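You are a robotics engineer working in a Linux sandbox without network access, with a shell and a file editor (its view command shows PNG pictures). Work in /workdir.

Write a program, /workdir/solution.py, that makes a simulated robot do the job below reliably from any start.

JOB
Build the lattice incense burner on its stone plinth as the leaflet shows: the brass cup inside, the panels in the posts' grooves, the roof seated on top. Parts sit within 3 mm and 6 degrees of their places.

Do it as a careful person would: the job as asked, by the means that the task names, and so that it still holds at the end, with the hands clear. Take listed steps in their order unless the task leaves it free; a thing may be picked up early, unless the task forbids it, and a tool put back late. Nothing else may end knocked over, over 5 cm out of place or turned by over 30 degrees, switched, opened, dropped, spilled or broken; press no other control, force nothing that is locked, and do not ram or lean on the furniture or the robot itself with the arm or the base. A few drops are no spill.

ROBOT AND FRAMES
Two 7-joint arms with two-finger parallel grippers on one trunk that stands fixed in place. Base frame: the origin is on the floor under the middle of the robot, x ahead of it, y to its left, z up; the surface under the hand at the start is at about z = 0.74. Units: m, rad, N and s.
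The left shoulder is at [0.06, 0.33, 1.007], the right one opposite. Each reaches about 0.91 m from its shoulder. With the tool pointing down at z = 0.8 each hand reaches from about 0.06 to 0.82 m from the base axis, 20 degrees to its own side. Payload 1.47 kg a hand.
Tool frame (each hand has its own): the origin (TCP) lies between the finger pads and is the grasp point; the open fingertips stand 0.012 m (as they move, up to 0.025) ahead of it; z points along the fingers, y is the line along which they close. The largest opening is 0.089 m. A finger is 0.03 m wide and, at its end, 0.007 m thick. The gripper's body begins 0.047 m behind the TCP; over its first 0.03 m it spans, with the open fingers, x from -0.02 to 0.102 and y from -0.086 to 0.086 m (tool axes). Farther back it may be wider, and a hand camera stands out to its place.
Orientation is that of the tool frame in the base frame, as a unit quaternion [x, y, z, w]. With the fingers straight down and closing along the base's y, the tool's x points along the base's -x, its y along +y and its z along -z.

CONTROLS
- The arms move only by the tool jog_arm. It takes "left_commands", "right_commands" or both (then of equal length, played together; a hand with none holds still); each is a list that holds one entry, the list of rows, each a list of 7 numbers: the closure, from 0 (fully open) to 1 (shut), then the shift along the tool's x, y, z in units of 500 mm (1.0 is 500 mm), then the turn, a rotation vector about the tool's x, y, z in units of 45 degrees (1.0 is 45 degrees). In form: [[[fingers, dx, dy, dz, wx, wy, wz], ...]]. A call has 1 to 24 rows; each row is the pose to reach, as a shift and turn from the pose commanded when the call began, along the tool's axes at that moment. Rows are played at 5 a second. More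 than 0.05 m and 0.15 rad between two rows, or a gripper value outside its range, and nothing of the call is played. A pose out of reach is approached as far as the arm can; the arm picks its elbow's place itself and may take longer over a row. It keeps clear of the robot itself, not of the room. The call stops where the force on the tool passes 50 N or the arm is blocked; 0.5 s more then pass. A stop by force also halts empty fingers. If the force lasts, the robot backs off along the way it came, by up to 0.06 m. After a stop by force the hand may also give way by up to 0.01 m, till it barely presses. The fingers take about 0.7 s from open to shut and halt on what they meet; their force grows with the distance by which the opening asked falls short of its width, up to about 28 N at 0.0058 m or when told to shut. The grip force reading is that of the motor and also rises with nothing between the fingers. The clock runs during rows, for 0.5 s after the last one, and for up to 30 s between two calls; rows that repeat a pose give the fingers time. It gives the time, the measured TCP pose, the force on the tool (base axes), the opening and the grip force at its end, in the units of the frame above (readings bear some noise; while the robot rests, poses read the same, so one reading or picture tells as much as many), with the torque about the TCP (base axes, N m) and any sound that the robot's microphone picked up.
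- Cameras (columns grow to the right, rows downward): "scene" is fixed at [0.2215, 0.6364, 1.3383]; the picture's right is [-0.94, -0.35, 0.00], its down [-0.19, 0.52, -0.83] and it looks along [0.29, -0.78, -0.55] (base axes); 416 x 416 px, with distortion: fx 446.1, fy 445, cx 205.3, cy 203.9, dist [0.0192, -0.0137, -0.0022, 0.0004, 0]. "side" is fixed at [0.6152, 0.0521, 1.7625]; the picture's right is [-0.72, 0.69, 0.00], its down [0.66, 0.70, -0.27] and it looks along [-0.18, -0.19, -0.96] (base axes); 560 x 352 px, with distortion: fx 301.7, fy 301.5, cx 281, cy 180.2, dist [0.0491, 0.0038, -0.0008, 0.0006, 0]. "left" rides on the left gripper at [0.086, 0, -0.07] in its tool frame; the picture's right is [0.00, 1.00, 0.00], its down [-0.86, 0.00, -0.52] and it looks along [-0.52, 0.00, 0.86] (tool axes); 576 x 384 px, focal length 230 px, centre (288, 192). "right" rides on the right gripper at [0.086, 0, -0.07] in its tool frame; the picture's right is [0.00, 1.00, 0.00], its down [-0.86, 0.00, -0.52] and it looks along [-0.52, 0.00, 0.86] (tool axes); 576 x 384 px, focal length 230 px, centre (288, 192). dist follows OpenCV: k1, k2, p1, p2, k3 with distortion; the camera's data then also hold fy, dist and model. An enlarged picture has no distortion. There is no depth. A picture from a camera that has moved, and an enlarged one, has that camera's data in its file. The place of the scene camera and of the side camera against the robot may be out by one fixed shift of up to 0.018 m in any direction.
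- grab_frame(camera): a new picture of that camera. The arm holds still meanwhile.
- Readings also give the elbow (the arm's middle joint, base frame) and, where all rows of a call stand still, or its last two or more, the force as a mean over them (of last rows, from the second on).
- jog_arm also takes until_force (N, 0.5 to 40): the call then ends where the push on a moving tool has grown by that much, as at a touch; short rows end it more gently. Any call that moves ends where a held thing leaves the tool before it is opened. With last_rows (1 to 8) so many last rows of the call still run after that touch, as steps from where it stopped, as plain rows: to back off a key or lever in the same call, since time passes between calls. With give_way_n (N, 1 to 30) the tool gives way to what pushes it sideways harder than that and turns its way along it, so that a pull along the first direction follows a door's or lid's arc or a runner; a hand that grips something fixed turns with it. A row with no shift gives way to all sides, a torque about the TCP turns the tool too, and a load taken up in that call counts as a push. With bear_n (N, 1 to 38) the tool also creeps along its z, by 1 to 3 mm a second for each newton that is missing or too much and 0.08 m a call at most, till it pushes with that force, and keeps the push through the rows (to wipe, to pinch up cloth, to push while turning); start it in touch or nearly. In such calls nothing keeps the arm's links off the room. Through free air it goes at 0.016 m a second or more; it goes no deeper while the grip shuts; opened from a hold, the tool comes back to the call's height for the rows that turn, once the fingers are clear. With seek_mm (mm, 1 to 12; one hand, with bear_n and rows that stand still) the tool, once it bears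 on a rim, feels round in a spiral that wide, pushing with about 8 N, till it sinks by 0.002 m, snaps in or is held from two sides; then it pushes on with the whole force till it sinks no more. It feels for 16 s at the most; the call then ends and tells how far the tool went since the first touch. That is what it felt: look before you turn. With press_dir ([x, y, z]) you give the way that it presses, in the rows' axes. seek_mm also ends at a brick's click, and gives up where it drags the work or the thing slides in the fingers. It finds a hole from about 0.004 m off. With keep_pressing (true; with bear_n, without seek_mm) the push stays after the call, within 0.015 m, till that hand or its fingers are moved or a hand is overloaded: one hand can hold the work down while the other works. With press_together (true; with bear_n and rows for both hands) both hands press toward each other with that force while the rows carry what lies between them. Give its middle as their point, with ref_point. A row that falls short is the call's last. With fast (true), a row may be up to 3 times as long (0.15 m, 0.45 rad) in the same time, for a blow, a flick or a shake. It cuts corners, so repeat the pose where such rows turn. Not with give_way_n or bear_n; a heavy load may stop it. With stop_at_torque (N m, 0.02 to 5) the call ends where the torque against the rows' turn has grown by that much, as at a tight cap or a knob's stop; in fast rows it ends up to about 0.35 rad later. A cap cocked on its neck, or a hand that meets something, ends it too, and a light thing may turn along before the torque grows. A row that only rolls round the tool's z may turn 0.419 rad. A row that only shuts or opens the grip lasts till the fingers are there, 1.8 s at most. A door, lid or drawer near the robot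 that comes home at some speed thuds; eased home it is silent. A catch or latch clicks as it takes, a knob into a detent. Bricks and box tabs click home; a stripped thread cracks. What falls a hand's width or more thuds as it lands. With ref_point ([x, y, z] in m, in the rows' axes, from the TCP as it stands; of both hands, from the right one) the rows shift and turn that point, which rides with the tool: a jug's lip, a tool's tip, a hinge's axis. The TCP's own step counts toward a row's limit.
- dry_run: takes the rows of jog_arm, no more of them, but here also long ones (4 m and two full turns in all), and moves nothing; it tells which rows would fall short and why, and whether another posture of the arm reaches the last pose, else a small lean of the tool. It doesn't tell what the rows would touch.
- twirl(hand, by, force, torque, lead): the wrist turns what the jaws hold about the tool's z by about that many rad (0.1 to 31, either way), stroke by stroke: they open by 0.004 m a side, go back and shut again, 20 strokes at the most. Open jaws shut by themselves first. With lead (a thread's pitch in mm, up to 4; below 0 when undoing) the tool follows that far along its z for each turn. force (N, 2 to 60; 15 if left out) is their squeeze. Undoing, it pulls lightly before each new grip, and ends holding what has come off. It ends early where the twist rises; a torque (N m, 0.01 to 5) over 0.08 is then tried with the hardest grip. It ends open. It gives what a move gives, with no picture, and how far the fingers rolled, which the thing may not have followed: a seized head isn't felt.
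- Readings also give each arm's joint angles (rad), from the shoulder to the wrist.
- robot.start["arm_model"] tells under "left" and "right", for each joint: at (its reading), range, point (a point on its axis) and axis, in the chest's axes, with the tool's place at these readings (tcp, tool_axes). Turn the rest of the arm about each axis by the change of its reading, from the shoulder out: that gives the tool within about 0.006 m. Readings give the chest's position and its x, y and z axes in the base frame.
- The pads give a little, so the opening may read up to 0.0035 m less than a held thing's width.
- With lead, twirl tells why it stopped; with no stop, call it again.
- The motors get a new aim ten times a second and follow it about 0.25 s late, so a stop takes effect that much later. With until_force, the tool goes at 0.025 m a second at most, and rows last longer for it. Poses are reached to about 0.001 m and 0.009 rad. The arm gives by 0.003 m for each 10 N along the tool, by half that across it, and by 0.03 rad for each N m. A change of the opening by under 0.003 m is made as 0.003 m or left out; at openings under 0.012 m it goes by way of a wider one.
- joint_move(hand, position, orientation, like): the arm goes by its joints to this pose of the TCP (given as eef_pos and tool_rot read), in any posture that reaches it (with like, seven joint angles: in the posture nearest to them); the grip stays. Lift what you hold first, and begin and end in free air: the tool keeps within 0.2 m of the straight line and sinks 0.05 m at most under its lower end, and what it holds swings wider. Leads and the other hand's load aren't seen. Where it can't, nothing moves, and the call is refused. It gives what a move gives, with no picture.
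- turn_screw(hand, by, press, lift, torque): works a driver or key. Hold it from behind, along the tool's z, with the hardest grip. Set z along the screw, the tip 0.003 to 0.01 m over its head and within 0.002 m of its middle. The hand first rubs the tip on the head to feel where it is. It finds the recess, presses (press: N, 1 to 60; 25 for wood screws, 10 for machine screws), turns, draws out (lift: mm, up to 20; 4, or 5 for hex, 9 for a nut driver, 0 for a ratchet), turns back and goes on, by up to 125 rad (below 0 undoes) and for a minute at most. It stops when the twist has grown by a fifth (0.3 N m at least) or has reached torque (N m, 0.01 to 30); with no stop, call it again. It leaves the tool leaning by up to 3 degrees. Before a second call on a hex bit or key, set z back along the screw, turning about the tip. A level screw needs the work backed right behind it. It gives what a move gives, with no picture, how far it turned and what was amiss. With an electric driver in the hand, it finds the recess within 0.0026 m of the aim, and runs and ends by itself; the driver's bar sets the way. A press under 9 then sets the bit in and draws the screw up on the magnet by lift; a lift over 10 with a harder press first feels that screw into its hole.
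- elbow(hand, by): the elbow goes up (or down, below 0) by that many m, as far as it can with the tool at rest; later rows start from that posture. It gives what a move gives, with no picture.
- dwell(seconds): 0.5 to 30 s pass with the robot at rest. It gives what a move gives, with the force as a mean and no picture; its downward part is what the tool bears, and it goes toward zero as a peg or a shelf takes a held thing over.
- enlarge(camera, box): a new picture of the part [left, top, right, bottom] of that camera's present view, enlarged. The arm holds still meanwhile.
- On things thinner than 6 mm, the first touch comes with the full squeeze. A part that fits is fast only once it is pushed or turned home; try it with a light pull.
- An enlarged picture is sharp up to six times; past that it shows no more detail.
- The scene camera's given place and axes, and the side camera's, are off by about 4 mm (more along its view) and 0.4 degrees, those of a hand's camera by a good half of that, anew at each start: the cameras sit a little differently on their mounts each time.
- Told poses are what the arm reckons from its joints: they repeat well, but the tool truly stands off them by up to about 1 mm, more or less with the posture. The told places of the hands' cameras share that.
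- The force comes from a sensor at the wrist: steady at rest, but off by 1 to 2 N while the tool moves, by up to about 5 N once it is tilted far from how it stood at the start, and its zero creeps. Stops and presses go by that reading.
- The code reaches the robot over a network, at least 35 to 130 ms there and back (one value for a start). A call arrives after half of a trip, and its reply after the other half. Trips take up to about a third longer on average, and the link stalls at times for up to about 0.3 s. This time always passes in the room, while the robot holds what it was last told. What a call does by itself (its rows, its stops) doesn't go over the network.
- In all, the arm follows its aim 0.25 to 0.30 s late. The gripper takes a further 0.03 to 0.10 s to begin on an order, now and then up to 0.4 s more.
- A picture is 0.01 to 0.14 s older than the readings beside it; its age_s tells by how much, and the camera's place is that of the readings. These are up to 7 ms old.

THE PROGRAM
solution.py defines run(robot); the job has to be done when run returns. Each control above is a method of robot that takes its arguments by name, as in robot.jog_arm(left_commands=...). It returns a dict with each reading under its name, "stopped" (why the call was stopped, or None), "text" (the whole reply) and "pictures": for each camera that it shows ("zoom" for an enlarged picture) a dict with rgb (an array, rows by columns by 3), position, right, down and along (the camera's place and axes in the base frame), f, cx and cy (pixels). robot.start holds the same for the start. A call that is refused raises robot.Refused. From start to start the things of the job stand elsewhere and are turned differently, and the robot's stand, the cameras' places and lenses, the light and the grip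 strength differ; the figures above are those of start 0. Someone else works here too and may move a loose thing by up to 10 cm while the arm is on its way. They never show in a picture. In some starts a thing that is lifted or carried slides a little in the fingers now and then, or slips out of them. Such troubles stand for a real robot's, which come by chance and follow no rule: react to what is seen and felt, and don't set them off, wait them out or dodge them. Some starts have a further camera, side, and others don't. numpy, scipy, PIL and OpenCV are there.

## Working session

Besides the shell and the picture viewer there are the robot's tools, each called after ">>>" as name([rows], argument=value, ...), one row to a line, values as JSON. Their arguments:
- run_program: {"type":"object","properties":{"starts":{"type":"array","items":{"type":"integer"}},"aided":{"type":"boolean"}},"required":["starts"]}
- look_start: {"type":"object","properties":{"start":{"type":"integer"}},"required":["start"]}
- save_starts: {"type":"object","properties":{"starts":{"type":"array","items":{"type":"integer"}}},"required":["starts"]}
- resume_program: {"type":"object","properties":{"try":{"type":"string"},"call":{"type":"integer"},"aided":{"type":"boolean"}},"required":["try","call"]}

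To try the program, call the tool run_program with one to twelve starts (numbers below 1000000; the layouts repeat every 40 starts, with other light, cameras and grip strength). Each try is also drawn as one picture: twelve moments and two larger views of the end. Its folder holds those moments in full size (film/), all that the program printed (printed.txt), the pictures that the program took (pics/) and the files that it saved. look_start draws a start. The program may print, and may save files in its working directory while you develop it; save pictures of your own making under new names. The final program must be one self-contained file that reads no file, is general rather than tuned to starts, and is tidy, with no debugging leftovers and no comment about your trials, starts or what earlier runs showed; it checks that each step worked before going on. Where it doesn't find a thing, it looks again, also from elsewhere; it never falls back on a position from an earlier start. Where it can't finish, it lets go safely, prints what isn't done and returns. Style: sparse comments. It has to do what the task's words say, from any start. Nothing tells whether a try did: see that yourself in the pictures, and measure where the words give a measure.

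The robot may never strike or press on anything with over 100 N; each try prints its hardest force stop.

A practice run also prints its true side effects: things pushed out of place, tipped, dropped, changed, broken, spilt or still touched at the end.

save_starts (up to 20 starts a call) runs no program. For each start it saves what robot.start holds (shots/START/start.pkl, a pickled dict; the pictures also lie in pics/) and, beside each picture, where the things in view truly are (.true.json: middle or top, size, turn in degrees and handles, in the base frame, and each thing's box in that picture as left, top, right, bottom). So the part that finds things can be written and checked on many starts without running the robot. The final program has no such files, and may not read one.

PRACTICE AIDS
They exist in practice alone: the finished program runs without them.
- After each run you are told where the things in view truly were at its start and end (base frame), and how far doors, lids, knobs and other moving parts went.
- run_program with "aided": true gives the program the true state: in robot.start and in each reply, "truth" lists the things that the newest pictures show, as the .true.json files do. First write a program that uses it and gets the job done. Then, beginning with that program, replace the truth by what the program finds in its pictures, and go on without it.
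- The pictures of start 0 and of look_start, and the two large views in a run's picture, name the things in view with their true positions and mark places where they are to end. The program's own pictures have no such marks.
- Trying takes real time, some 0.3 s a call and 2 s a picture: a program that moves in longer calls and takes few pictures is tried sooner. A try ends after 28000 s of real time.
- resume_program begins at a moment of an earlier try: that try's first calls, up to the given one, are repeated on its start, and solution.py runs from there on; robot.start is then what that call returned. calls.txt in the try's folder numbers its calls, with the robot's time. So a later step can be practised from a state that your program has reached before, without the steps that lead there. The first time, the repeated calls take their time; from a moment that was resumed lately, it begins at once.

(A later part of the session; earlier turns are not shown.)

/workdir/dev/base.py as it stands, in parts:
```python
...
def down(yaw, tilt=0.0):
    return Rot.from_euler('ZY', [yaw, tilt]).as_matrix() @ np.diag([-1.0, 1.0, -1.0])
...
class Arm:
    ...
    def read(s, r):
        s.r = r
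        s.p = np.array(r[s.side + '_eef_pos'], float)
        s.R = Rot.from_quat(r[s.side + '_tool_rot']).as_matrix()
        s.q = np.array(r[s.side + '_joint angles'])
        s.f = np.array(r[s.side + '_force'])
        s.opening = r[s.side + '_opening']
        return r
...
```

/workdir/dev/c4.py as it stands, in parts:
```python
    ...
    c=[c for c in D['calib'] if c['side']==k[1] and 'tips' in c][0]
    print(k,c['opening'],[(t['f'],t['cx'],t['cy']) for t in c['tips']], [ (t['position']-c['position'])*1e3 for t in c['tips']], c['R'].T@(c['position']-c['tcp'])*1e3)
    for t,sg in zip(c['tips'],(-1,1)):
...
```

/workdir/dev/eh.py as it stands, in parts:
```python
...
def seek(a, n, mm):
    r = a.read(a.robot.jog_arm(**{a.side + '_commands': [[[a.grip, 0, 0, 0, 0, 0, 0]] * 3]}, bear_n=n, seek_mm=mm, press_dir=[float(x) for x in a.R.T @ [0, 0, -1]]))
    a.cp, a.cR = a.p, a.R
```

View /tmp/m.png

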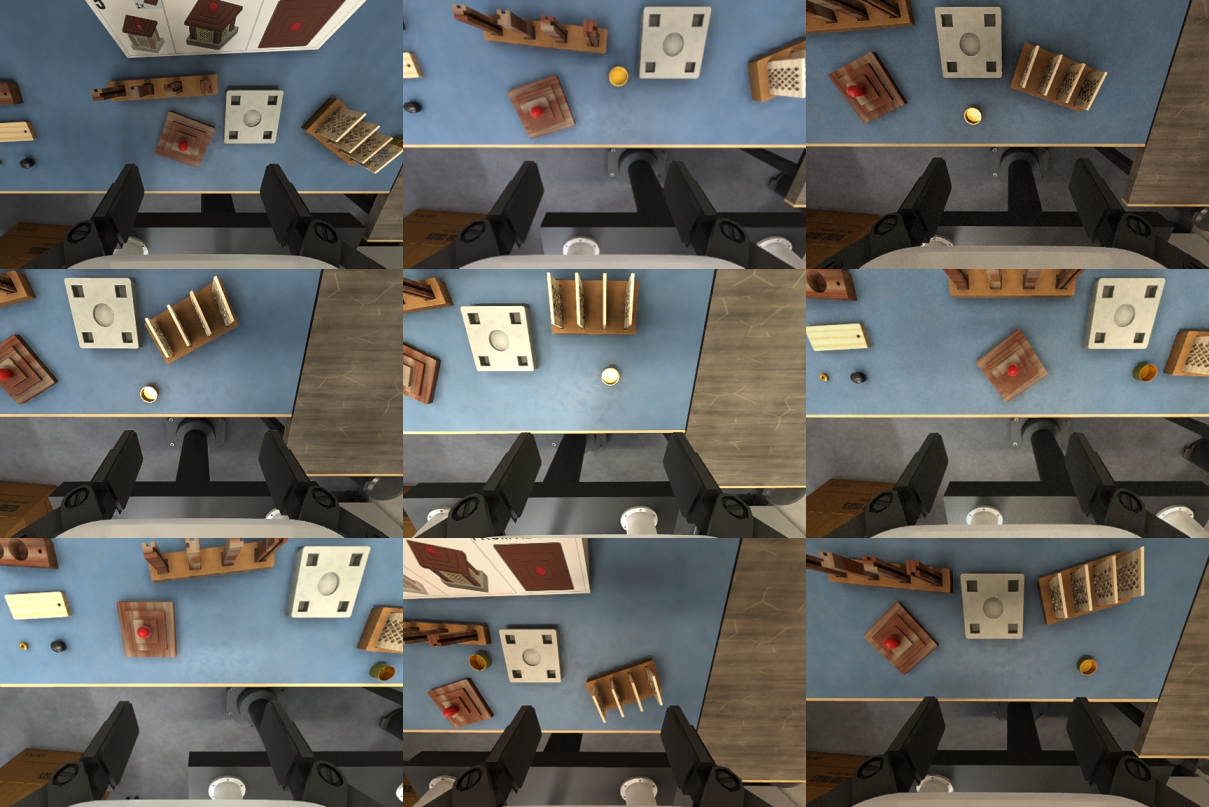

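```bash
mkdir -p /workdir/src && cd /workdir && cat > src/1_geometry.py <<'EOF'
"""Builds the lattice incense burner: cup, four posts, four panels, roof.

Parts are found by matching their edges in the hand cameras' pictures. A held part and the place
it goes to are measured in the same picture, and every part is lowered by touch and then checked.
"""
import itertools

import cv2
import numpy as np
from numpy.linalg import inv, norm
from scipy import fft
from scipy.spatial.transform import Rotation

PI = np.pi
MM = 1e-3
UP = np.array([0.0, 0.0, 1.0])
TABLE = 0.74


# ---------------------------------------------------------------- geometry

def pose(p=(0, 0, 0), turn=(0, 0, 0)):
    """4x4 pose(s) from a position and a rotation vector."""
    R = Rotation.from_rotvec(turn).as_matrix()
    T = np.zeros(R.shape[:-2] + (4, 4))
    T[..., :3, :3], T[..., :3, 3], T[..., 3, 3] = R, p, 1
    return T


def upright(p, yaw=0.0):
    return pose(p, (0, 0, yaw))


def apply(T, P):
    return np.asarray(P) @ np.swapaxes(T[..., :3, :3], -1, -2) + (T[:3, 3] if T.ndim == 2 else T[:, None, :3, 3])


def raised(T, dz):
    return pose(UP * dz) @ T


def turn_of(T):
    return Rotation.from_matrix(T[:3, :3]).as_rotvec()


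def yaw_of(T):
    return np.arctan2(T[1, 0], T[0, 0])


def lean_of(T):
    return np.arccos(np.clip(T[2, 2], -1, 1))


def wrap(angle, period=2 * PI):
    return (angle + period / 2) % period - period / 2


class Shape:
    """Points along the edges of a rigid thing, their directions, and boxes that fill it."""

    def __init__(self, points=(), tangents=(), frames=(), halves=()):
        self.points = np.reshape(points, (-1, 3))
        self.tangents = np.reshape(tangents, (-1, 3))
        self.frames = np.reshape(frames, (-1, 4, 4))
        self.halves = np.reshape(halves, (-1, 3))

    def __add__(self, other):
        return Shape(*(np.concatenate(pair) for pair in zip(vars(self).values(), vars(other).values())))

    def at(self, T):
        return Shape(apply(T, self.points), self.tangents @ T[:3, :3].T, T @ self.frames, self.halves)

    def solid(self):
        return Shape(frames=self.frames, halves=self.halves)

    def hides(self, points, eye):
        back = inv(self.frames)
        start = apply(back, [eye])
        ray = apply(back, points) - start
        ray[np.abs(ray) < 1e-9] = 1e-9
        half = self.halves[:, None] - 0.15 * MM
        a, b = (-half - start) / ray, (half - start) / ray
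        enter, leave = np.minimum(a, b).max(2), np.maximum(a, b).min(2)
        return ((enter < leave) & (enter < 1) & (leave > 0)).any(0)

    def distance(self, points):
        outside = np.abs(apply(inv(self.frames), points)) - self.halves[:, None]
        return norm(np.maximum(outside, 0), axis=2).min(initial=1.0)


def join(shapes):
    return sum(shapes, Shape())


def line(a, b, gap=2.0, trim=1.0):
    a, b = np.array(a, float), np.array(b, float)
    length = norm(b - a)
    count = max(1, int(length / gap))
    along = trim + (np.arange(count) + 0.5) / count * (length - 2 * trim)
    return Shape((a + np.outer(along, (b - a) / length)) * MM, np.tile((b - a) / length, (count, 1)))


def outline(corners, z, gap=2.0):
    return join(line((*a, z), (*b, z), gap) for a, b in zip(corners, [*corners[1:], corners[0]]))


def rectangle(hx, hy, x=0, y=0):
    return [(x + hx, y + hy), (x - hx, y + hy), (x - hx, y - hy), (x + hx, y - hy)]


def circle(radius, z, count=48):
    a = np.arange(count) * 2 * PI / count
    return Shape(np.c_[radius * np.cos(a), radius * np.sin(a), np.full(count, z)] * MM, np.c_[-np.sin(a), np.cos(a), 0 * a])


def box(xs, ys, zs):
    spans = np.array([xs, ys, zs]) * MM
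    return Shape(frames=pose(spans.mean(1)), halves=np.ptp(spans, axis=1) / 2)


def block(hx, hy, z0, z1):
    return box((-hx, hx), (-hy, hy), (z0, z1))


def prism(corners, height, gap):
    uprights = join(line((*c, 0), (*c, height), 4) for c in corners if np.abs(c).max() == np.abs(corners).max())
    return outline(corners, height, gap) + outline(corners, 0, gap) + uprights


# Sizes in mm; each origin is the middle of the underside. A post's grooves face its +x and +y.
POST = block(10, 10, 0, 102) + prism([(10, 10), (3, 10), (3, 5), (-3, 5), (-3, 10), (-10, 10), (-10, -10),
                                      (10, -10), (10, -3), (5, -3), (5, 3), (10, 3)], 102, 1.0)
PANEL = (block(36.5, 2.5, 0, 83) + prism(rectangle(36.5, 2.5), 83, 2.5)
         + join(line((x, -2.5, z), (x, 2.5, z), 0.6) for x in (-36.5, 36.5) for z in (0, 83)))
CUP = (circle(20, 24) + circle(18.4, 24) + circle(20, 0, 24)
       + join(block(19, 5, 0, 23).at(upright((0, 0, 0), k * PI / 6)) for k in range(6)))
ROOF = (join(outline(rectangle(h, h), z, 4) + block(h, h, 0, z) for h, z in ((62, 13), (44, 20), (26, 27)))
        + outline(rectangle(62, 62), 0, 6) + block(12, 12, 27, 59))
CORNERS = [(1, 1), (1, -1), (-1, -1), (-1, 1)]
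PLINTH = (block(64, 64, 0, 27) + outline(rectangle(64, 64), 27.5, 5) + circle(21.5, 27.5, 24)
          + join(outline(rectangle(10.5, 10.5, 42 * i, 42 * j), 27) for i, j in CORNERS))
POST_HOLDER = block(125, 22, 0, 20) + outline(rectangle(125, 22), 20, 5)
PANEL_HOLDER = block(88, 47, 0, 26) + outline(rectangle(88, 47), 26, 5)
POST_SLOTS = [upright((x * MM, 0, 6 * MM)) for x in (-97.5, -32.5, 32.5, 97.5)]
PANEL_SLOTS = [upright((x * MM, 0, 6 * MM), PI / 2) for x in (-66, -22, 22, 66)]

# Where the parts belong, in the plinth's frame.
CUP_SEAT = upright((0, 0, 22 * MM))
POST_SEATS = [upright(np.array([42 * i, 42 * j, 10]) * MM, np.arctan2(-j, -i) - PI / 4) for i, j in CORNERS]
PANEL_SEATS = [upright((0, 0, 0), -k * PI / 2) @ upright((42 * MM, 0, 28 * MM), PI / 2) for k in range(4)]
ROOF_SEAT = upright((0, 0, 106 * MM))

# The hand, in its tool frame.
CAMERA = pose((0.0856, 0, -0.07), (0, -0.5438, 0)) @ upright((0, 0, 0), PI / 2)
OPEN = 0.0888
FINGER_EDGES = [join(line((x0, s * y0, z0), (x1, s * y1, z1), 0.9, 0) for x0, y0, z0, x1, y1, z1 in (
    (-10, 44.4, 10.65, 10, 44.4, 10.71), (-13.35, 44.12, -12, -13.35, 44.12, 7),
    (18.09, 50.22, -3, 18.09, 50.2, 8), (9.03, 57.99, -20, 9.03, 57.93, -9))) for s in (-1, 1)]


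def fingertip(opening):
    """How far the fingertips stand ahead of the TCP."""
    return np.sqrt(0.057 ** 2 - (opening / 2 - 0.006) ** 2) - 0.031


def hand(opening):
    w, tip = opening / 2 / MM, fingertip(opening) / MM
    fingers = join(box((-16, 18), (s * w, s * (w + 8)), (tip - 40, tip))
                   + box((-16, 16), (s * w, s * (w + 15)), (tip - 45, tip - 8))
                   + box((-20, 20), (s * min(w + 2, 25), s * (w + 32)), (-47, tip - 33)) for s in (-1, 1))
    return fingers + box((-22, 35), (-86, 86), (-120, -47))


HOUSING = box((35, 104), (-86, 86), (-120, -47)) + box((-55, 110), (-90, 90), (-250, -77))
EOF
cat > src/2_vision.py <<'EOF'


# ---------------------------------------------------------------- vision

def ridges(image):
    """Edge field: its angle is twice that of the edge's normal, its length goes to 1 with contrast."""
    log = np.log(image + 25)
    gradient = cv2.Sobel(log, -1, 1, 0, scale=1 / 8) + 1j * cv2.Sobel(log, -1, 0, 1, scale=1 / 8)
    doubled = (gradient ** 2).sum(2)
    return (doubled / (np.abs(doubled) + 0.06 ** 2)).astype(np.complex64)


def sample(image, uv):
    uv = uv.astype(np.float32)
    return cv2.remap(image, uv[..., 0], uv[..., 1], cv2.INTER_LINEAR, borderMode=cv2.BORDER_REPLICATE)


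class View:
    def __init__(self, picture, mount, opening):
        told = pose(picture['position'])
        told[:3, :3] = Rotation.from_matrix(np.array([picture[k] for k in ('right', 'down', 'along')]).T).as_matrix()
        self.tool = told @ inv(CAMERA)
        self.camera = told @ mount
        self.hand = hand(opening).at(self.tool)
        self.f, self.centre = picture['f'], np.array([picture['cx'], picture['cy']])
        self.image = cv2.GaussianBlur(picture['rgb'].astype(np.float32), (0, 0), 0.7)
        self.size = np.array(self.image.shape[1::-1])

    def project(self, points):
        local = apply(inv(self.camera), points)
        return self.centre + self.f * local[..., :2] / np.maximum(local[..., 2:], 0.01)

    def directions(self, points, tangents):
        uv = self.project(points)
        step = self.project(points + 0.1 * MM * tangents) - uv
        return uv, step / (norm(step, axis=-1, keepdims=True) + 1e-12)

    def pixel(self, points):
        """Metres per pixel at these points."""
        return np.median(np.abs(apply(inv(self.camera), points)[:, 2])) / self.f

    def sees(self, points, solids=Shape()):
        uv = self.project(points)
        seen = ((uv > 4) & (uv < self.size - 5)).all(1)
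        seen[seen] = ~(self.hand + solids).hides(points[seen], self.camera[:3, 3])
        return seen

    def edges(self, points, tangents, reach):
        """The strongest edge within reach pixels of each point: place, normal and weight."""
        uv, along = self.directions(points, tangents)
        normal = along[:, ::-1] * [1, -1]
        steps = np.arange(-reach - 1, reach + 1.01, 0.5)
        profile = np.mean([sample(self.image, (uv + k * along)[:, None] + steps[:, None] * normal[:, None])
                           for k in (-1.5, 0, 1.5)], axis=0)
        slope, steps = norm(profile[:, 2:] - profile[:, :-2], axis=2), steps[1:-1]
        peak = np.clip(slope.argmax(1), 1, len(steps) - 2)
        a, b, c = (slope[np.arange(len(uv)), peak + k] for k in (-1, 0, 1))
        found = (b >= a) & (b >= c)
        offset = steps[peak] + found * 0.25 * (a - c) / np.minimum(a - 2 * b + c, -1e-6)
        return uv + offset[:, None] * normal, normal, found * b ** 2 / (b ** 2 + 25)


def visible(views, shape, T, solids):
    placed = shape.at(T)
    masks = [(view, view.sees(placed.points, placed + solids)) for view in views]
    return [(view, shape.points[seen], shape.tangents[seen]) for view, seen in masks if seen.sum() > 5]


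def scores(views, shape, T, solids, candidates, pixel, most=400):
    """How well the edges that are in sight at T match the pictures at each candidate pose, -1 to 1."""
    total, count = np.zeros(len(candidates)), 0
    for view, points, tangents in visible(views, shape, T, solids):
        scale = min(1.0, view.pixel(apply(T, points)) / pixel)
        field = ridges(cv2.resize(view.image, None, fx=scale, fy=scale, interpolation=cv2.INTER_AREA))
        field = np.dstack([field.real, field.imag])
        stride = 1 + len(points) // most
        for k in range(0, len(candidates), 2000):
            some = candidates[k:k + 2000]
            uv, along = view.directions(apply(some, points[::stride]), tangents[::stride] @ some[:, :3, :3].swapaxes(1, 2))
            e, (u, v) = sample(field, (uv + 0.5) * scale - 0.5), np.moveaxis(along, 2, 0)
            total[k:k + 2000] -= (e[..., 0] * (u * u - v * v) + e[..., 1] * 2 * u * v).mean(1) * len(points)
        count += len(points)
    return total / max(count, 25)


def search(views, shape, T, spans, solids=Shape(), frame=None, step=1.5 * MM):
    """The best pose on a grid round T; spans are three shifts and three turns in frame's axes."""
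    frame = T if frame is None else frame
    offsets = apply(inv(frame) @ T, shape.points)
    levers = [1, 1, 1] + [np.percentile(norm(np.delete(offsets, k, 1), axis=1), 80) for k in range(3)]
    axes = [np.linspace(-s, s, 1 + 2 * int(np.ceil(s * lever / step))) for s, lever in zip(spans, levers)]
    grid = np.stack(np.meshgrid(*axes), -1).reshape(-1, 6)
    candidates = frame @ pose(grid[:, :3], grid[:, 3:]) @ inv(frame) @ T
    return candidates[scores(views, shape, T, solids, candidates, step * 0.6, 120).argmax()]


def solve(residuals, weights, x, sigmas):
    """Robust least squares with a prior round zero; residuals are in units of their noise."""
    for _ in range(4):
        r = residuals(x)
        J = np.array([(residuals(x + 1e-6 * e) - r) / 1e-6 for e in np.eye(len(x))]).T
        w = weights / (1 + r ** 2)
        x = x - np.linalg.solve(J.T @ (J * w[:, None]) + np.diag(sigmas ** -2), J.T @ (w * r) + x / sigmas ** 2)
    return x


def fit(views, shape, T, sigmas, solids=Shape(), frame=None):
    """Refines T on the edges. Returns the pose and how well it matches."""
    frame = T if frame is None else frame
    sigmas, x = np.array(sigmas) + 1e-5, np.zeros(6)

    def moved(x):
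        return frame @ pose(x[:3], x[3:]) @ inv(frame) @ T

    for reach in (1.8 * MM, 1.0 * MM, 0.6 * MM):
        now, found = moved(x), []
        for view, points, tangents in visible(views, shape, now, solids):
            pixel = view.pixel(apply(now, points))
            edges = view.edges(apply(now, points), tangents @ now[:3, :3].T, max(1.5, round(reach / pixel)))
            found.append((view, points, max(0.5, 0.35 * reach / pixel), *edges))
        if not found:
            return T, 0.0

        def residuals(x):
            M = moved(x)
            return np.concatenate([((view.project(apply(M, points)) - uv) * normal).sum(1) / noise
                                   for view, points, noise, uv, normal, _ in found])

        x = solve(residuals, np.concatenate([f[-1] for f in found]), x, sigmas)
    return moved(x), scores(views, shape, moved(x), solids, moved(x)[None], 0.6 * MM)[0]


def sweep(views, shape, period, centre, radius, count=6):
    """Likely poses of a thing that stands on the table, from its level edges, best first."""
    cell, n = 1.5 * MM, 8 * int(radius / (6 * MM) + 1)
    corner = np.array(centre[:2]) - cell * (n - 2) / 2
    xy = corner + cell * (np.stack(np.meshgrid(np.arange(n), np.arange(n)), -1) - 0.5)
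    level = (shape.tangents[:, 2] == 0) & (shape.points[:, 2] > 0.01) & ~shape.hides(shape.points, UP * 100)
    heights = np.round(shape.points[:, 2] / MM + 0.25)
    layers = []
    for z in np.unique(heights[level]):
        plane = np.dstack([xy, np.full((n, n), TABLE + z * MM)])
        total, weight = 0, 0
        for view in views:
            seen = view.sees(plane[4::8, 4::8].reshape(-1, 3)).reshape(n // 8, -1).astype(np.float32)
            seen = cv2.resize(cv2.erode(seen, None), (n // 2, n // 2))
            field = ridges(sample(view.image, view.project(plane)))
            total, weight = total + seen * field.reshape(n // 2, 2, -1, 2).mean((1, 3)), weight + seen
        layers.append((level & (heights == z), fft.fft2(total / np.maximum(weight, min(2, len(views))))))
    yaws = np.arange(0, period, 3.5 * MM / norm(shape.points[:, :2], axis=1).max())
    best, best_yaw = np.full((n // 2, n // 2), -np.inf), np.zeros((n // 2, n // 2))
    for yaw in yaws:
        turned, spectrum = shape.at(upright((0, 0, 0), yaw)), 0
        for chosen, field in layers:
            kernel = np.zeros_like(field)
            u, v = np.round(turned.points[chosen, :2] / (2 * cell)).astype(int).T % (n // 2)
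            np.add.at(kernel, (v, u), -(turned.tangents[chosen, :2] @ [1, 1j]) ** 2)
            spectrum = spectrum + field * fft.fft2(kernel).conj()
        score = fft.ifft2(spectrum).real
        best_yaw[score > best] = yaw
        best = np.maximum(best, score)
    poses = []
    for _ in range(count):
        v, u = np.unravel_index(best.argmax(), best.shape)
        poses.append(upright((*(corner + 2 * cell * np.array([u, v])), TABLE), best_yaw[v, u]))
        best[max(v - 8, 0):v + 9, max(u - 8, 0):u + 9] = -np.inf
    return poses


def colour(views, points):
    """Mean colour at these points, scaled to a sum of one."""
    seen = [sample(view.image, view.project(points[view.sees(points)])[None])[0] for view in views if view.sees(points).any()]
    mean = np.concatenate(seen).mean(0) + 1 if seen else np.ones(3)
    return mean / mean.sum()
EOF
cat > dev/lib.py <<'EOF'
import glob, pickle, time, sys, json
exec(''.join(open(f).read() for f in sorted(glob.glob('/workdir/src/*.py'))))
np.set_printoptions(precision=3, suppress=True, linewidth=220)
def overlay(view, shape, T, solids=Shape(), zoom=1, img=None, col=(0,255,0)):
    if img is None: img = cv2.resize(np.clip(view.image,0,255).astype(np.uint8)[:,:,::-1], None, fx=zoom, fy=zoom, interpolation=cv2.INTER_CUBIC).copy()
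    for v, P, _ in visible([view], shape, T, solids):
        for u in (view.project(apply(T, P)) + .5) * zoom - .5: cv2.circle(img, tuple(np.round(u*16).astype(int)), 12, col, -1, cv2.LINE_AA, 4)
    return img
def montage(ims, cols, out='/tmp/m.png', scale=1):
    ims = [cv2.resize(i, (int(576*scale), int(384*scale)), interpolation=cv2.INTER_AREA) for i in ims]
    while len(ims) % cols: ims.append(0*ims[0])
    cv2.imwrite(out, np.vstack([np.hstack(ims[i:i+cols]) for i in range(0, len(ims), cols)]))
EOF
cat > dev/t1.py <<'EOF'
exec(open('/workdir/dev/lib.py').read())
print(CAMERA)
S=[0,1,3,5,8,13,16,21,26,30,33,36]
RACKS={'post holder':POST_HOLDER+join(POST.at(s) for s in POST_SLOTS),'panel holder':PANEL_HOLDER+join(PANEL.at(s) for s in PANEL_SLOTS)}
for s in S[:int(sys.argv[1])]:
    D=pickle.load(open(f'runs/009_start{s}/data.pkl','rb'))
    views=[View(p,np.eye(4),OPEN) for p in D['survey']]
    T={t['name']:t for p in D['survey'] for t in p['truth']}
    out=[];t0=time.time()
    for name,shape,period in (('stone plinth',PLINTH,PI/2),('brass ash cup',CUP,.01),('stepped roof',ROOF,PI/2),('post holder',RACKS['post holder'],PI),('panel holder',RACKS['panel holder'],PI)):
        L=[]
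        for c in sweep(views,shape,period,(.55,.05),.6,4):
            c=search(views,shape,c,(.003,.003,0,0,0,.03))
            c,q=fit(views,shape,c,(.003,.003,.001,0,0,.05))
            L.append((norm(c[:2,3]-T[name]['centre'][:2]),q))
        out.append(' '.join(('*%.2f(%.0f)'%(q,e*1e3) if e<.01 else '%.2f'%q) for e,q in L))
    print(s,' | '.join(out),'%.1fs'%(time.time()-t0))
EOF
python dev/t1.py 12
```

```text
[[ 0.    -0.856 -0.517  0.086]
 [ 1.     0.     0.     0.   ]
 [ 0.    -0.517  0.856 -0.07 ]
 [ 0.     0.     0.     1.   ]]
0 *0.86(4) 0.36 0.31 0.31 | *0.72(2) 0.60 0.56 0.45 | *0.66(3) 0.27 0.22 0.35 | *0.42(3) 0.33 0.18 0.16 | *0.64(2) 0.45 0.49 0.30 10.7s
1 *0.82(3) 0.29 0.39 0.31 | *0.82(4) 0.50 0.35 0.34 | *0.73(3) 0.24 0.29 0.23 | *0.46(1) 0.32 0.36 0.23 | *0.59(3) 0.43 0.43 0.30 11.1s
3 *0.83(2) 0.33 0.33 0.32 | *0.80(2) 0.64 0.60 0.43 | *0.71(3) 0.28 0.17 0.20 | *0.44(1) 0.34 0.31 0.23 | *0.72(2) 0.56 0.48 0.41 10.5s
5 *0.81(0) 0.31 0.28 0.30 | *0.67(4) 0.59 0.57 0.45 | *0.68(1) 0.24 0.26 0.24 | *0.52(1) 0.39 0.42 0.27 | *0.68(4) 0.48 0.53 0.39 9.9s
8 *0.92(2) 0.32 0.34 0.73 | *0.91(3) 0.50 0.37 0.34 | *0.72(2) 0.33 0.35 0.21 | *0.50(2) 0.34 0.10 0.09 | *0.72(4) 0.50 0.50 0.39 10.0s
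13 *0.74(2) 0.29 0.58 0.23 | *0.85(4) 0.52 0.31 0.32 | *0.65(2) 0.28 0.22 0.22 | 0.09 0.10 0.10 0.09 | *0.75(3) 0.54 0.54 0.40 10.5s
16 *0.71(3) 0.26 0.26 0.55 | *0.85(3) 0.50 0.37 0.37 | *0.69(2) 0.28 0.24 0.26 | *0.50(2) 0.09 0.09 0.09 | *0.56(2) 0.37 0.44 0.26 10.6s
21 *0.86(3) 0.29 0.26 0.29 | *0.86(4) 0.55 0.46 0.42 | *0.63(0) 0.32 0.36 0.24 | 0.30 *0.43(1) 0.34 0.25 | *0.71(3) 0.55 0.49 0.40 10.5s
26 *0.60(5) 0.23 0.23 0.47 | *0.81(4) 0.46 0.37 0.37 | *0.63(3) 0.27 0.23 0.20 | 0.11 0.09 0.08 0.10 | *0.68(5) 0.53 0.52 0.36 10.7s
30 *0.91(3) 0.32 0.34 0.70 | *0.85(3) 0.46 0.37 0.38 | *0.73(4) 0.27 0.39 0.31 | 0.08 0.08 0.08 0.07 | *0.75(3) 0.55 0.54 0.39 10.8s
33 *0.87(4) 0.35 0.32 0.31 | *0.84(2) 0.64 0.60 0.44 | *0.75(3) 0.44 0.20 0.26 | *0.45(2) 0.34 0.32 0.15 | *0.72(4) 0.53 0.49 0.27 10.9s
36 *0.78(4) 0.33 0.27 0.30 | *0.85(4) 0.44 0.33 0.29 | *0.67(3) 0.20 0.24 0.20 | *0.48(4) 0.32 0.38 0.18 | *0.67(1) 0.49 0.51 0.32 11.8s
```

```bash
cd /workdir && cat > src/3_arm.py <<'EOF'


# ---------------------------------------------------------------- arms

class Trouble(Exception):
    """A step did not work; the message says which."""


def pointing(p, heading, tilt):
    """Tool pose with the camera toward heading and the fingers tilted that way from straight down."""
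    return upright(p, heading) @ pose(turn=(0, -tilt, 0)) @ np.diag([1.0, -1, -1, 1])


def heading_of(T):
    return np.arctan2(T[0, 1], -T[1, 1])


class Arm:
    STRETCH = 0.64
    TWIST = 2.5

    def __init__(self, robot, side):
        self.robot, self.side, self.sign = robot, side, 1 if side == 'left' else -1
        self.shoulder = np.array(robot.start['chest position']) + [0.06, 0.33 * self.sign, 0]
        self.rest = pointing((0.40, 0.47 * self.sign, 1.07), 0, 0.3)
        self.mount, self.calibrated, self.closure = np.eye(4), False, 0.0
        self.read(robot.start)
        self.aim, self.settled = self.tool, 1

    def read(self, reply):
        self.tool = pose(reply[self.side + '_eef_pos'], Rotation.from_quat(reply[self.side + '_tool_rot']).as_rotvec())
        self.opening = reply[self.side + '_opening']
        self.wrist = reply[self.side + '_joint angles'][6]

    def bearing(self, p):
        return np.arctan2(*(p - self.shoulder)[1::-1])

    def twist(self, T):
        return wrap(heading_of(T) - self.bearing(T[:3, 3]))

    def stretch(self, T):
        """Distance from the shoulder to the wrist's middle."""
        d = T[:3, 3] - 0.247 * T[:3, 2] - self.shoulder
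        along = d @ T[:3, 2]
        return np.hypot(along, norm(d - along * T[:3, 2]) - 0.076)

    def strain(self, T, lift=0.0):
        """How awkward it is to be at T and up to lift above it."""
        stretch = max(self.stretch(T), self.stretch(raised(T, lift)))
        if stretch > self.STRETCH or abs(self.twist(T)) > self.TWIST:
            return np.inf
        return 0.04 * self.twist(T) ** 2 + 0.5 * stretch + 4 * max(0, stretch - 0.6)

    def within_reach(self, T):
        inward = upright((0, 0, 0), self.bearing(T[:3, 3]))[:3, 0] * -0.005
        for _ in range(40):
            if self.stretch(T) <= self.STRETCH:
                break
            T = pose(inward) @ T
        return T

    def over(self, point, distance, tilt=0.5, heading=None):
        """Tool pose that has the camera look at the point."""
        T = pointing(point, self.bearing(point) if heading is None else heading, tilt)
        return self.within_reach(T @ pose(-CAMERA[:3, 3] - distance * CAMERA[:3, 2]))

    def way(self, start, goal, step, twist=None):
        """Poses from start to goal; the hand turns the way that its last joint allows."""
        twist = self.twist(start) if twist is None else twist + wrap(self.twist(start) - twist)
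        first, last = self.bearing(start[:3, 3]) + twist, self.bearing(goal[:3, 3]) + self.twist(goal)
        a, b = upright((0, 0, 0), -first) @ start, upright((0, 0, 0), -last) @ goal
        lean, shift = turn_of(b @ inv(a)), goal[:3, 3] - start[:3, 3]
        count = int(max(norm(shift) / step, (abs(last - first) + norm(lean)) / min(0.14, 5 * step))) + 1
        poses = [upright((0, 0, 0), first + s * (last - first)) @ pose(turn=s * lean) @ a for s in np.arange(1, count + 1) / count]
        for k, T in enumerate(poses):
            T[:3, 3] = start[:3, 3] + (k + 1) / count * shift
        return poses

    def play(self, poses, **options):
        """Plays the poses as rows. Returns why it stopped early, or None."""
        for k in range(0, len(poses), 24):
            steps = inv(self.aim) @ np.array(poses[k:k + 24])
            rows = [[self.closure, *(T[:3, 3] / 0.5).tolist(), *(turn_of(T) / (PI / 4)).tolist()] for T in steps]
            reply = self.robot.jog_arm(**{self.side + '_commands': [rows]}, **options)
            self.read(reply)
            self.aim = poses[k:k + 24][-1]
            if reply['stopped']:
                self.aim, self.settled = self.tool, 1
                return reply['stopped']
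        return None

    def move(self, goal, step=0.04, touch=None):
        """Moves in a line; with touch (N) it returns whether it met something."""
        poses = self.way(self.aim, goal, step, self.sign * self.wrist)
        if touch:
            return bool(self.play(poses, until_force=touch))
        stopped = self.play(poses + poses[-1:])
        if stopped:
            raise Trouble(f'the {self.side} arm {stopped}')
        # Rows count from the commanded pose, which can't be read: it is averaged from the measured ones.
        error = inv(self.aim) @ self.tool
        self.settled = 1 if norm(error[:3, 3]) > 3 * MM else min(self.settled + 1, 4)
        self.aim = self.aim @ pose(error[:3, 3] / self.settled, turn_of(error) / self.settled)
        return False

    def grip(self, opening):
        closure = float(np.clip(1 - opening / OPEN, 0, 1))
        if closure != self.closure:
            self.closure = closure
            self.play([self.aim] * 3)

    def look(self, points=None, margin=0.012):
        """A picture, enlarged to the points and a margin round them."""
        if points is None:
            picture = self.robot.grab_frame(camera=self.side)['pictures'][self.side]
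        else:
            local = apply(inv(self.tool @ CAMERA), points)
            depth = np.maximum(local[:, 2:], 0.02)
            low, high = (230 * (local[:, :2] - margin) / depth).min(0), (230 * (local[:, :2] + margin) / depth).max(0)
            size = np.array([3, 2]) * int(np.clip(((high - low) / [3, 2]).max(), 32, 190))
            corner = np.clip([288, 192] + (low + high - size) / 2, 0, [576, 384] - size).astype(int)
            picture = self.robot.enlarge(camera=self.side, box=[*corner.tolist(), *(corner + size).tolist()])['pictures']['zoom']
        view = View(picture, self.mount, self.opening)
        self.tool = view.tool
        return view

    def calibrate(self):
        """Finds how the camera truly sits, from the outlines of the open fingers."""
        views = [self.look(apply(self.tool, [(0, 0.047 * s, 0)]), 0.02) for s in (-1, 1)]
        mount = x = np.zeros(7)

        def offsets(view, edges, x):
            view.camera = CAMERA @ pose(x[:3], x[3:6])
            return view.project(edges.points)

        for reach in (50, 25, 10, 5, 3, 3):
            found = []
            for view, edges in zip(views, FINGER_EDGES):
                outward = offsets(view, edges, x) - view.project(np.array([(0.005, np.sign(edges.points[0, 1]) * 0.047, 0)]))
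                uv, normal, weight = view.edges(edges.points, edges.tangents, reach)
                found.append((view, edges, uv, normal, np.sign((outward * normal).sum(1)), weight))

            def residuals(x):
                return np.concatenate([(((offsets(view, edges, x) - uv) * normal).sum(1) + x[6] * side) / (0.15 * reach)
                                       for view, edges, uv, normal, side, _ in found])

            x = solve(residuals, np.concatenate([f[-1] for f in found]), x, np.array([4 * MM] * 3 + [0.006] * 3 + [0.7]))
        self.calibrated = np.median(np.abs(residuals(x))) < 1.2
        if self.calibrated:
            self.mount = pose(x[:3], x[3:6]) @ pose((-0.35 * MM, -0.35 * MM, 0))
EOF
sed -i 's/        mount = x = np.zeros(7)/        x = np.zeros(7)/' src/3_arm.py
cat > dev/t2.py <<'EOF'
exec(open('/workdir/dev/lib.py').read())
m,A=pickle.load(open('dev/fing2.pkl','rb'))
print({tuple(pickle.load(open(f'shots/{s}/start.pkl','rb'))['chest position']) for s in range(40)})
class Fake:
    pass
for s in [0,1,3,5,8,13,16,21,26,30,33,36]:
    D=pickle.load(open(f'runs/009_start{s}/data.pkl','rb')); r=Fake(); r.start=pickle.load(open(f'shots/{s}/start.pkl','rb'))
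    for side in('left','right'):
        a=Arm(r,side); c=[c for c in D['calib'] if c['side']==side]; tips=iter([t for x in c if 'tips' in x for t in x['tips']])
        a.look=lambda *k: View(next(tips),np.eye(4),OPEN)
        a.calibrate()
        C=np.array([t['centre'] for p in D['survey'] for t in p['truth'] if t['name']=='stone plinth'][0]); C[2]=.74
        E=[]
        for p in c:
            v=View(p,a.mount,OPEN); T=search([v],PLINTH,upright(C),(.003,.003,0,0,0,0)); T,q=fit([v],PLINTH,T,(.003,.003,.003,.01,.01,.02)); E.append(np.r_[(T[:3,3]-C)*1e3,turn_of(T)*1e3,q])
        print(s,side,a.calibrated,(np.r_[a.mount[:3,3],turn_of(a.mount)]*1e3-A[s,side][:6]).round(1),np.mean(E,0).round(1),np.std(E,0)[:3].round(2))
EOF
python dev/t2.py
```

```text
{(-0.0001, -0.0001, 1.0068), (-0.0001, 0.0001, 1.0071), (0.0001, -0.0001, 1.0071), (-0.0001, 0.0001, 1.007), (0.0001, -0.0001, 1.007), (-0.0, 0.0001, 1.0069), (-0.0002, -0.0, 1.007), (0.0001, -0.0001, 1.0069), (-0.0, 0.0, 1.0071), (0.0002, 0.0001, 1.0069), (0.0, -0.0, 1.007), (0.0001, 0.0002, 1.0069), (-0.0, -0.0001, 1.0071), (0.0001, 0.0001, 1.0071), (0.0002, -0.0001, 1.0072), (-0.0001, -0.0, 1.0069), (-0.0002, 0.0002, 1.0071), (0.0001, 0.0001, 1.007), (-0.0, -0.0001, 1.007), (-0.0001, -0.0001, 1.007), (0.0, -0.0, 1.0069), (-0.0001, 0.0002, 1.007), (-0.0001, -0.0, 1.0068), (0.0001, 0.0001, 1.0069), (0.0, -0.0002, 1.0072), (0.0, -0.0001, 1.0069), (0.0, 0.0002, 1.007), (0.0002, -0.0, 1.0069), (0.0001, -0.0, 1.007)}
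0 left True [-0.3 -0.7  0.1 -3.8 -0.1 -0.1] [ 0.4  0.4 -0.3  0.9  0.  -0.1  1. ] [0.17 0.22 0.29]
0 right True [-0.3 -0.5  0.1 -1.6 -0.2  0.2] [-0.5  1.3  0.1 -1.2 -0.5  0.7  1. ] [0.48 0.31 0.27]
1 left True [-0.3 -0.4  0.  -0.6 -0.2 -0. ] [-0.1  0.5 -0.5 -0.1  0.9 -1.2  1. ] [0.16 0.43 0.21]
1 right True [-0.4 -0.3 -0.   0.5  0.3 -0.1] [-0.2  1.   0.1  0.9  0.3 -1.3  1. ] [0.45 0.33 0.4 ]
3 left True [-0.4 -0.5  0.  -1.4 -0.  -0.2] [-0.  -0.  -0.6 -0.1  2.1  1.9  1. ] [0.14 0.36 0.18]
3 right True [-0.4 -0.4  0.  -0.8  0.4  0.1] [ 0.1  1.2 -0.   0.7  0.9  2.2  1. ] [0.53 0.25 0.27]
5 left True [-0.4 -0.4 -0.  -0.2  0.1 -0.1] [ 0.7 -0.2  0.3 -2.   0.3 -0.6  1. ] [0.23 0.45 0.32]
5 right True [-0.4 -0.4  0.  -1.   0.2 -0. ] [-0.3  0.9 -0.1 -0.5  1.5 -0.3  1. ] [0.41 0.28 0.27]
8 left True [-0.3 -0.2 -0.1  1.2 -0.3 -0.1] [ 1.  -0.4  0.6 -1.4 -0.3  1.2  1. ] [0.38 0.33 0.27]
8 right True [-0.4 -0.3 -0.   0.2  0.3 -0.1] [ 0.   1.3 -0.1  0.8  0.3  0.9  1. ] [0.44 0.16 0.22]
13 left True [-0.4 -0.4  0.  -0.2  0.1  0. ] [ 0.8  1.9 -0.6 -0.6  0.8  5.4  1. ] [0.62 0.6  0.43]
13 right True [-0.3 -0.3 -0.   0.8 -0.1  0.1] [-0.6  1.9  0.1  1.7  1.7  1.3  1. ] [0.58 0.03 0.92]
16 left True [-0.3 -0.2 -0.1  0.9 -0.3 -0. ] [ 1.5 -0.2  0.3 -3.6 -1.9  2.4  1. ] [0.23 0.54 0.19]
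16 right True [-0.4 -0.5  0.1 -1.6  0.2  0.1] [ 0.4  0.1  0.2 -1.1  0.1  0.   1. ] [0.46 0.18 0.46]
21 left True [-0.4 -0.3 -0.   0.3  0.5 -0.2] [ 0.6  0.4 -0.3 -0.2  0.  -0.3  1. ] [0.28 0.41 0.35]
21 right True [-0.4 -0.3 -0.   0.6  0.2 -0. ] [ 0.3  0.8  0.1 -0.3 -1.6 -0.8  1. ] [0.57 0.27 0.18]
26 left True [-0.4 -0.7  0.1 -3.6  0.1 -0.2] [ 0.5  0.1 -0.3 -1.  -0.1  1.4  1. ] [0.1  0.33 0.23]
26 right True [-0.4 -0.1 -0.1  2.1  0.2 -0. ] [ 1.1  1.1  0.2  1.  -2.7  0.6  1. ] [0.47 0.41 0.19]
30 left True [-0.3 -0.3 -0.   0.6 -0.3 -0.1] [ 1.1  0.4 -0.2 -2.9 -0.5 -0.8  1. ] [0.19 0.43 0.18]
30 right True [-0.3 -0.2 -0.1  1.5 -0.2  0. ] [-0.7  1.7  0.3 -0.   0.5 -0.6  1. ] [0.3  0.15 0.07]
33 left True [-0.3 -0.5  0.1 -1.9 -0.2 -0.2] [ 0.5  0.2 -0.3  0.5  1.5  1.5  1. ] [0.16 0.36 0.17]
33 right True [-0.3 -0.5  0.1 -1.5 -0.3 -0. ] [-0.3 -0.  -0.9 -2.3  1.1  1.7  1. ] [0.61 0.37 0.29]
36 left True [-0.3 -0.1 -0.1  2.3 -0.5 -0. ] [ 0.5  0.1 -0.6 -1.8  1.9  2.5  1. ] [0.33 0.56 0.26]
36 right True [-0.3 -0.3 -0.   0.  -0.2  0.2] [ 0.5  1.9  0.7  2.3  0.6 -0.4  1. ] [0.41 0.42 0.32]
```

```bash
cd /workdir && sed -i "s/np.array(\[picture\['cx'\], picture\['cy'\]\])/np.array([picture['cx'], picture['cy']]) - 0.5/" src/2_vision.py && sed -i 's/ @ pose((-0.35 \* MM, -0.35 \* MM, 0))//; s/np.array(\[4 \* MM\] \* 3 + \[0.006\] \* 3 + \[0.7\])/np.array([9 * MM] * 3 + [0.011] * 3 + [1.5])/' src/3_arm.py && cat > dev/t2.py <<'EOF'
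exec(open('/workdir/dev/lib.py').read())
class Fake: pass
ALL=[];M=[];B=[]
for s in [0,1,3,5,8,13,16,21,26,30,33,36]:
    D=pickle.load(open(f'runs/009_start{s}/data.pkl','rb')); r=Fake(); r.start=pickle.load(open(f'shots/{s}/start.pkl','rb'))
    for side in('left','right'):
        a=Arm(r,side); c=[c for c in D['calib'] if c['side']==side]; tips=iter([t for x in c if 'tips' in x for t in x['tips']])
        a.look=lambda *k: View(next(tips),np.eye(4),OPEN)
        a.calibrate(); M.append(np.r_[a.mount[:3,3],turn_of(a.mount)]*1e3)
        C=np.array([t['centre'] for p in D['survey'] for t in p['truth'] if t['name']=='stone plinth'][0]); C[2]=.74
        E=[]
        for p in c:
            v=View(p,a.mount,OPEN); T=search([v],PLINTH,upright(C),(.003,.003,0,0,0,0)); T,q=fit([v],PLINTH,T,(.003,.003,.003,.01,.01,.02)); E.append(np.r_[(T[:3,3]-C)*1e3,turn_of(T)*1e3,q])
            B.append(np.r_[(apply(T,[0,0,.028])-C-[0,0,.028])@v.camera[:3,:3],turn_of(T)@v.camera[:3,:3]]*1e3)
        ALL.append(np.r_[np.mean(E,0),np.std(E,0)[:3]])
ALL=np.array(ALL); print('mean',ALL.mean(0),'\nstd',ALL.std(0),'\nmount',np.mean(M,0),np.std(M,0),'\ncam bias',np.mean(B,0),np.std(B,0))
EOF
python dev/t2.py
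```

```text
mean [-0.009  0.325  0.045  0.141  0.181  0.549  0.96   0.257  0.237  0.261] 
std [0.496 0.609 0.396 1.43  1.166 1.528 0.003 0.095 0.133 0.164] 
mount [ 0.464 -0.42  -0.826 -0.814 -0.251  0.052] [1.255 1.434 2.329 2.219 2.701 2.223] 
cam bias [-0.246 -0.17  -0.073 -0.322  0.141 -0.533] [0.614 0.504 0.548 1.78  2.298 1.71 ]
```

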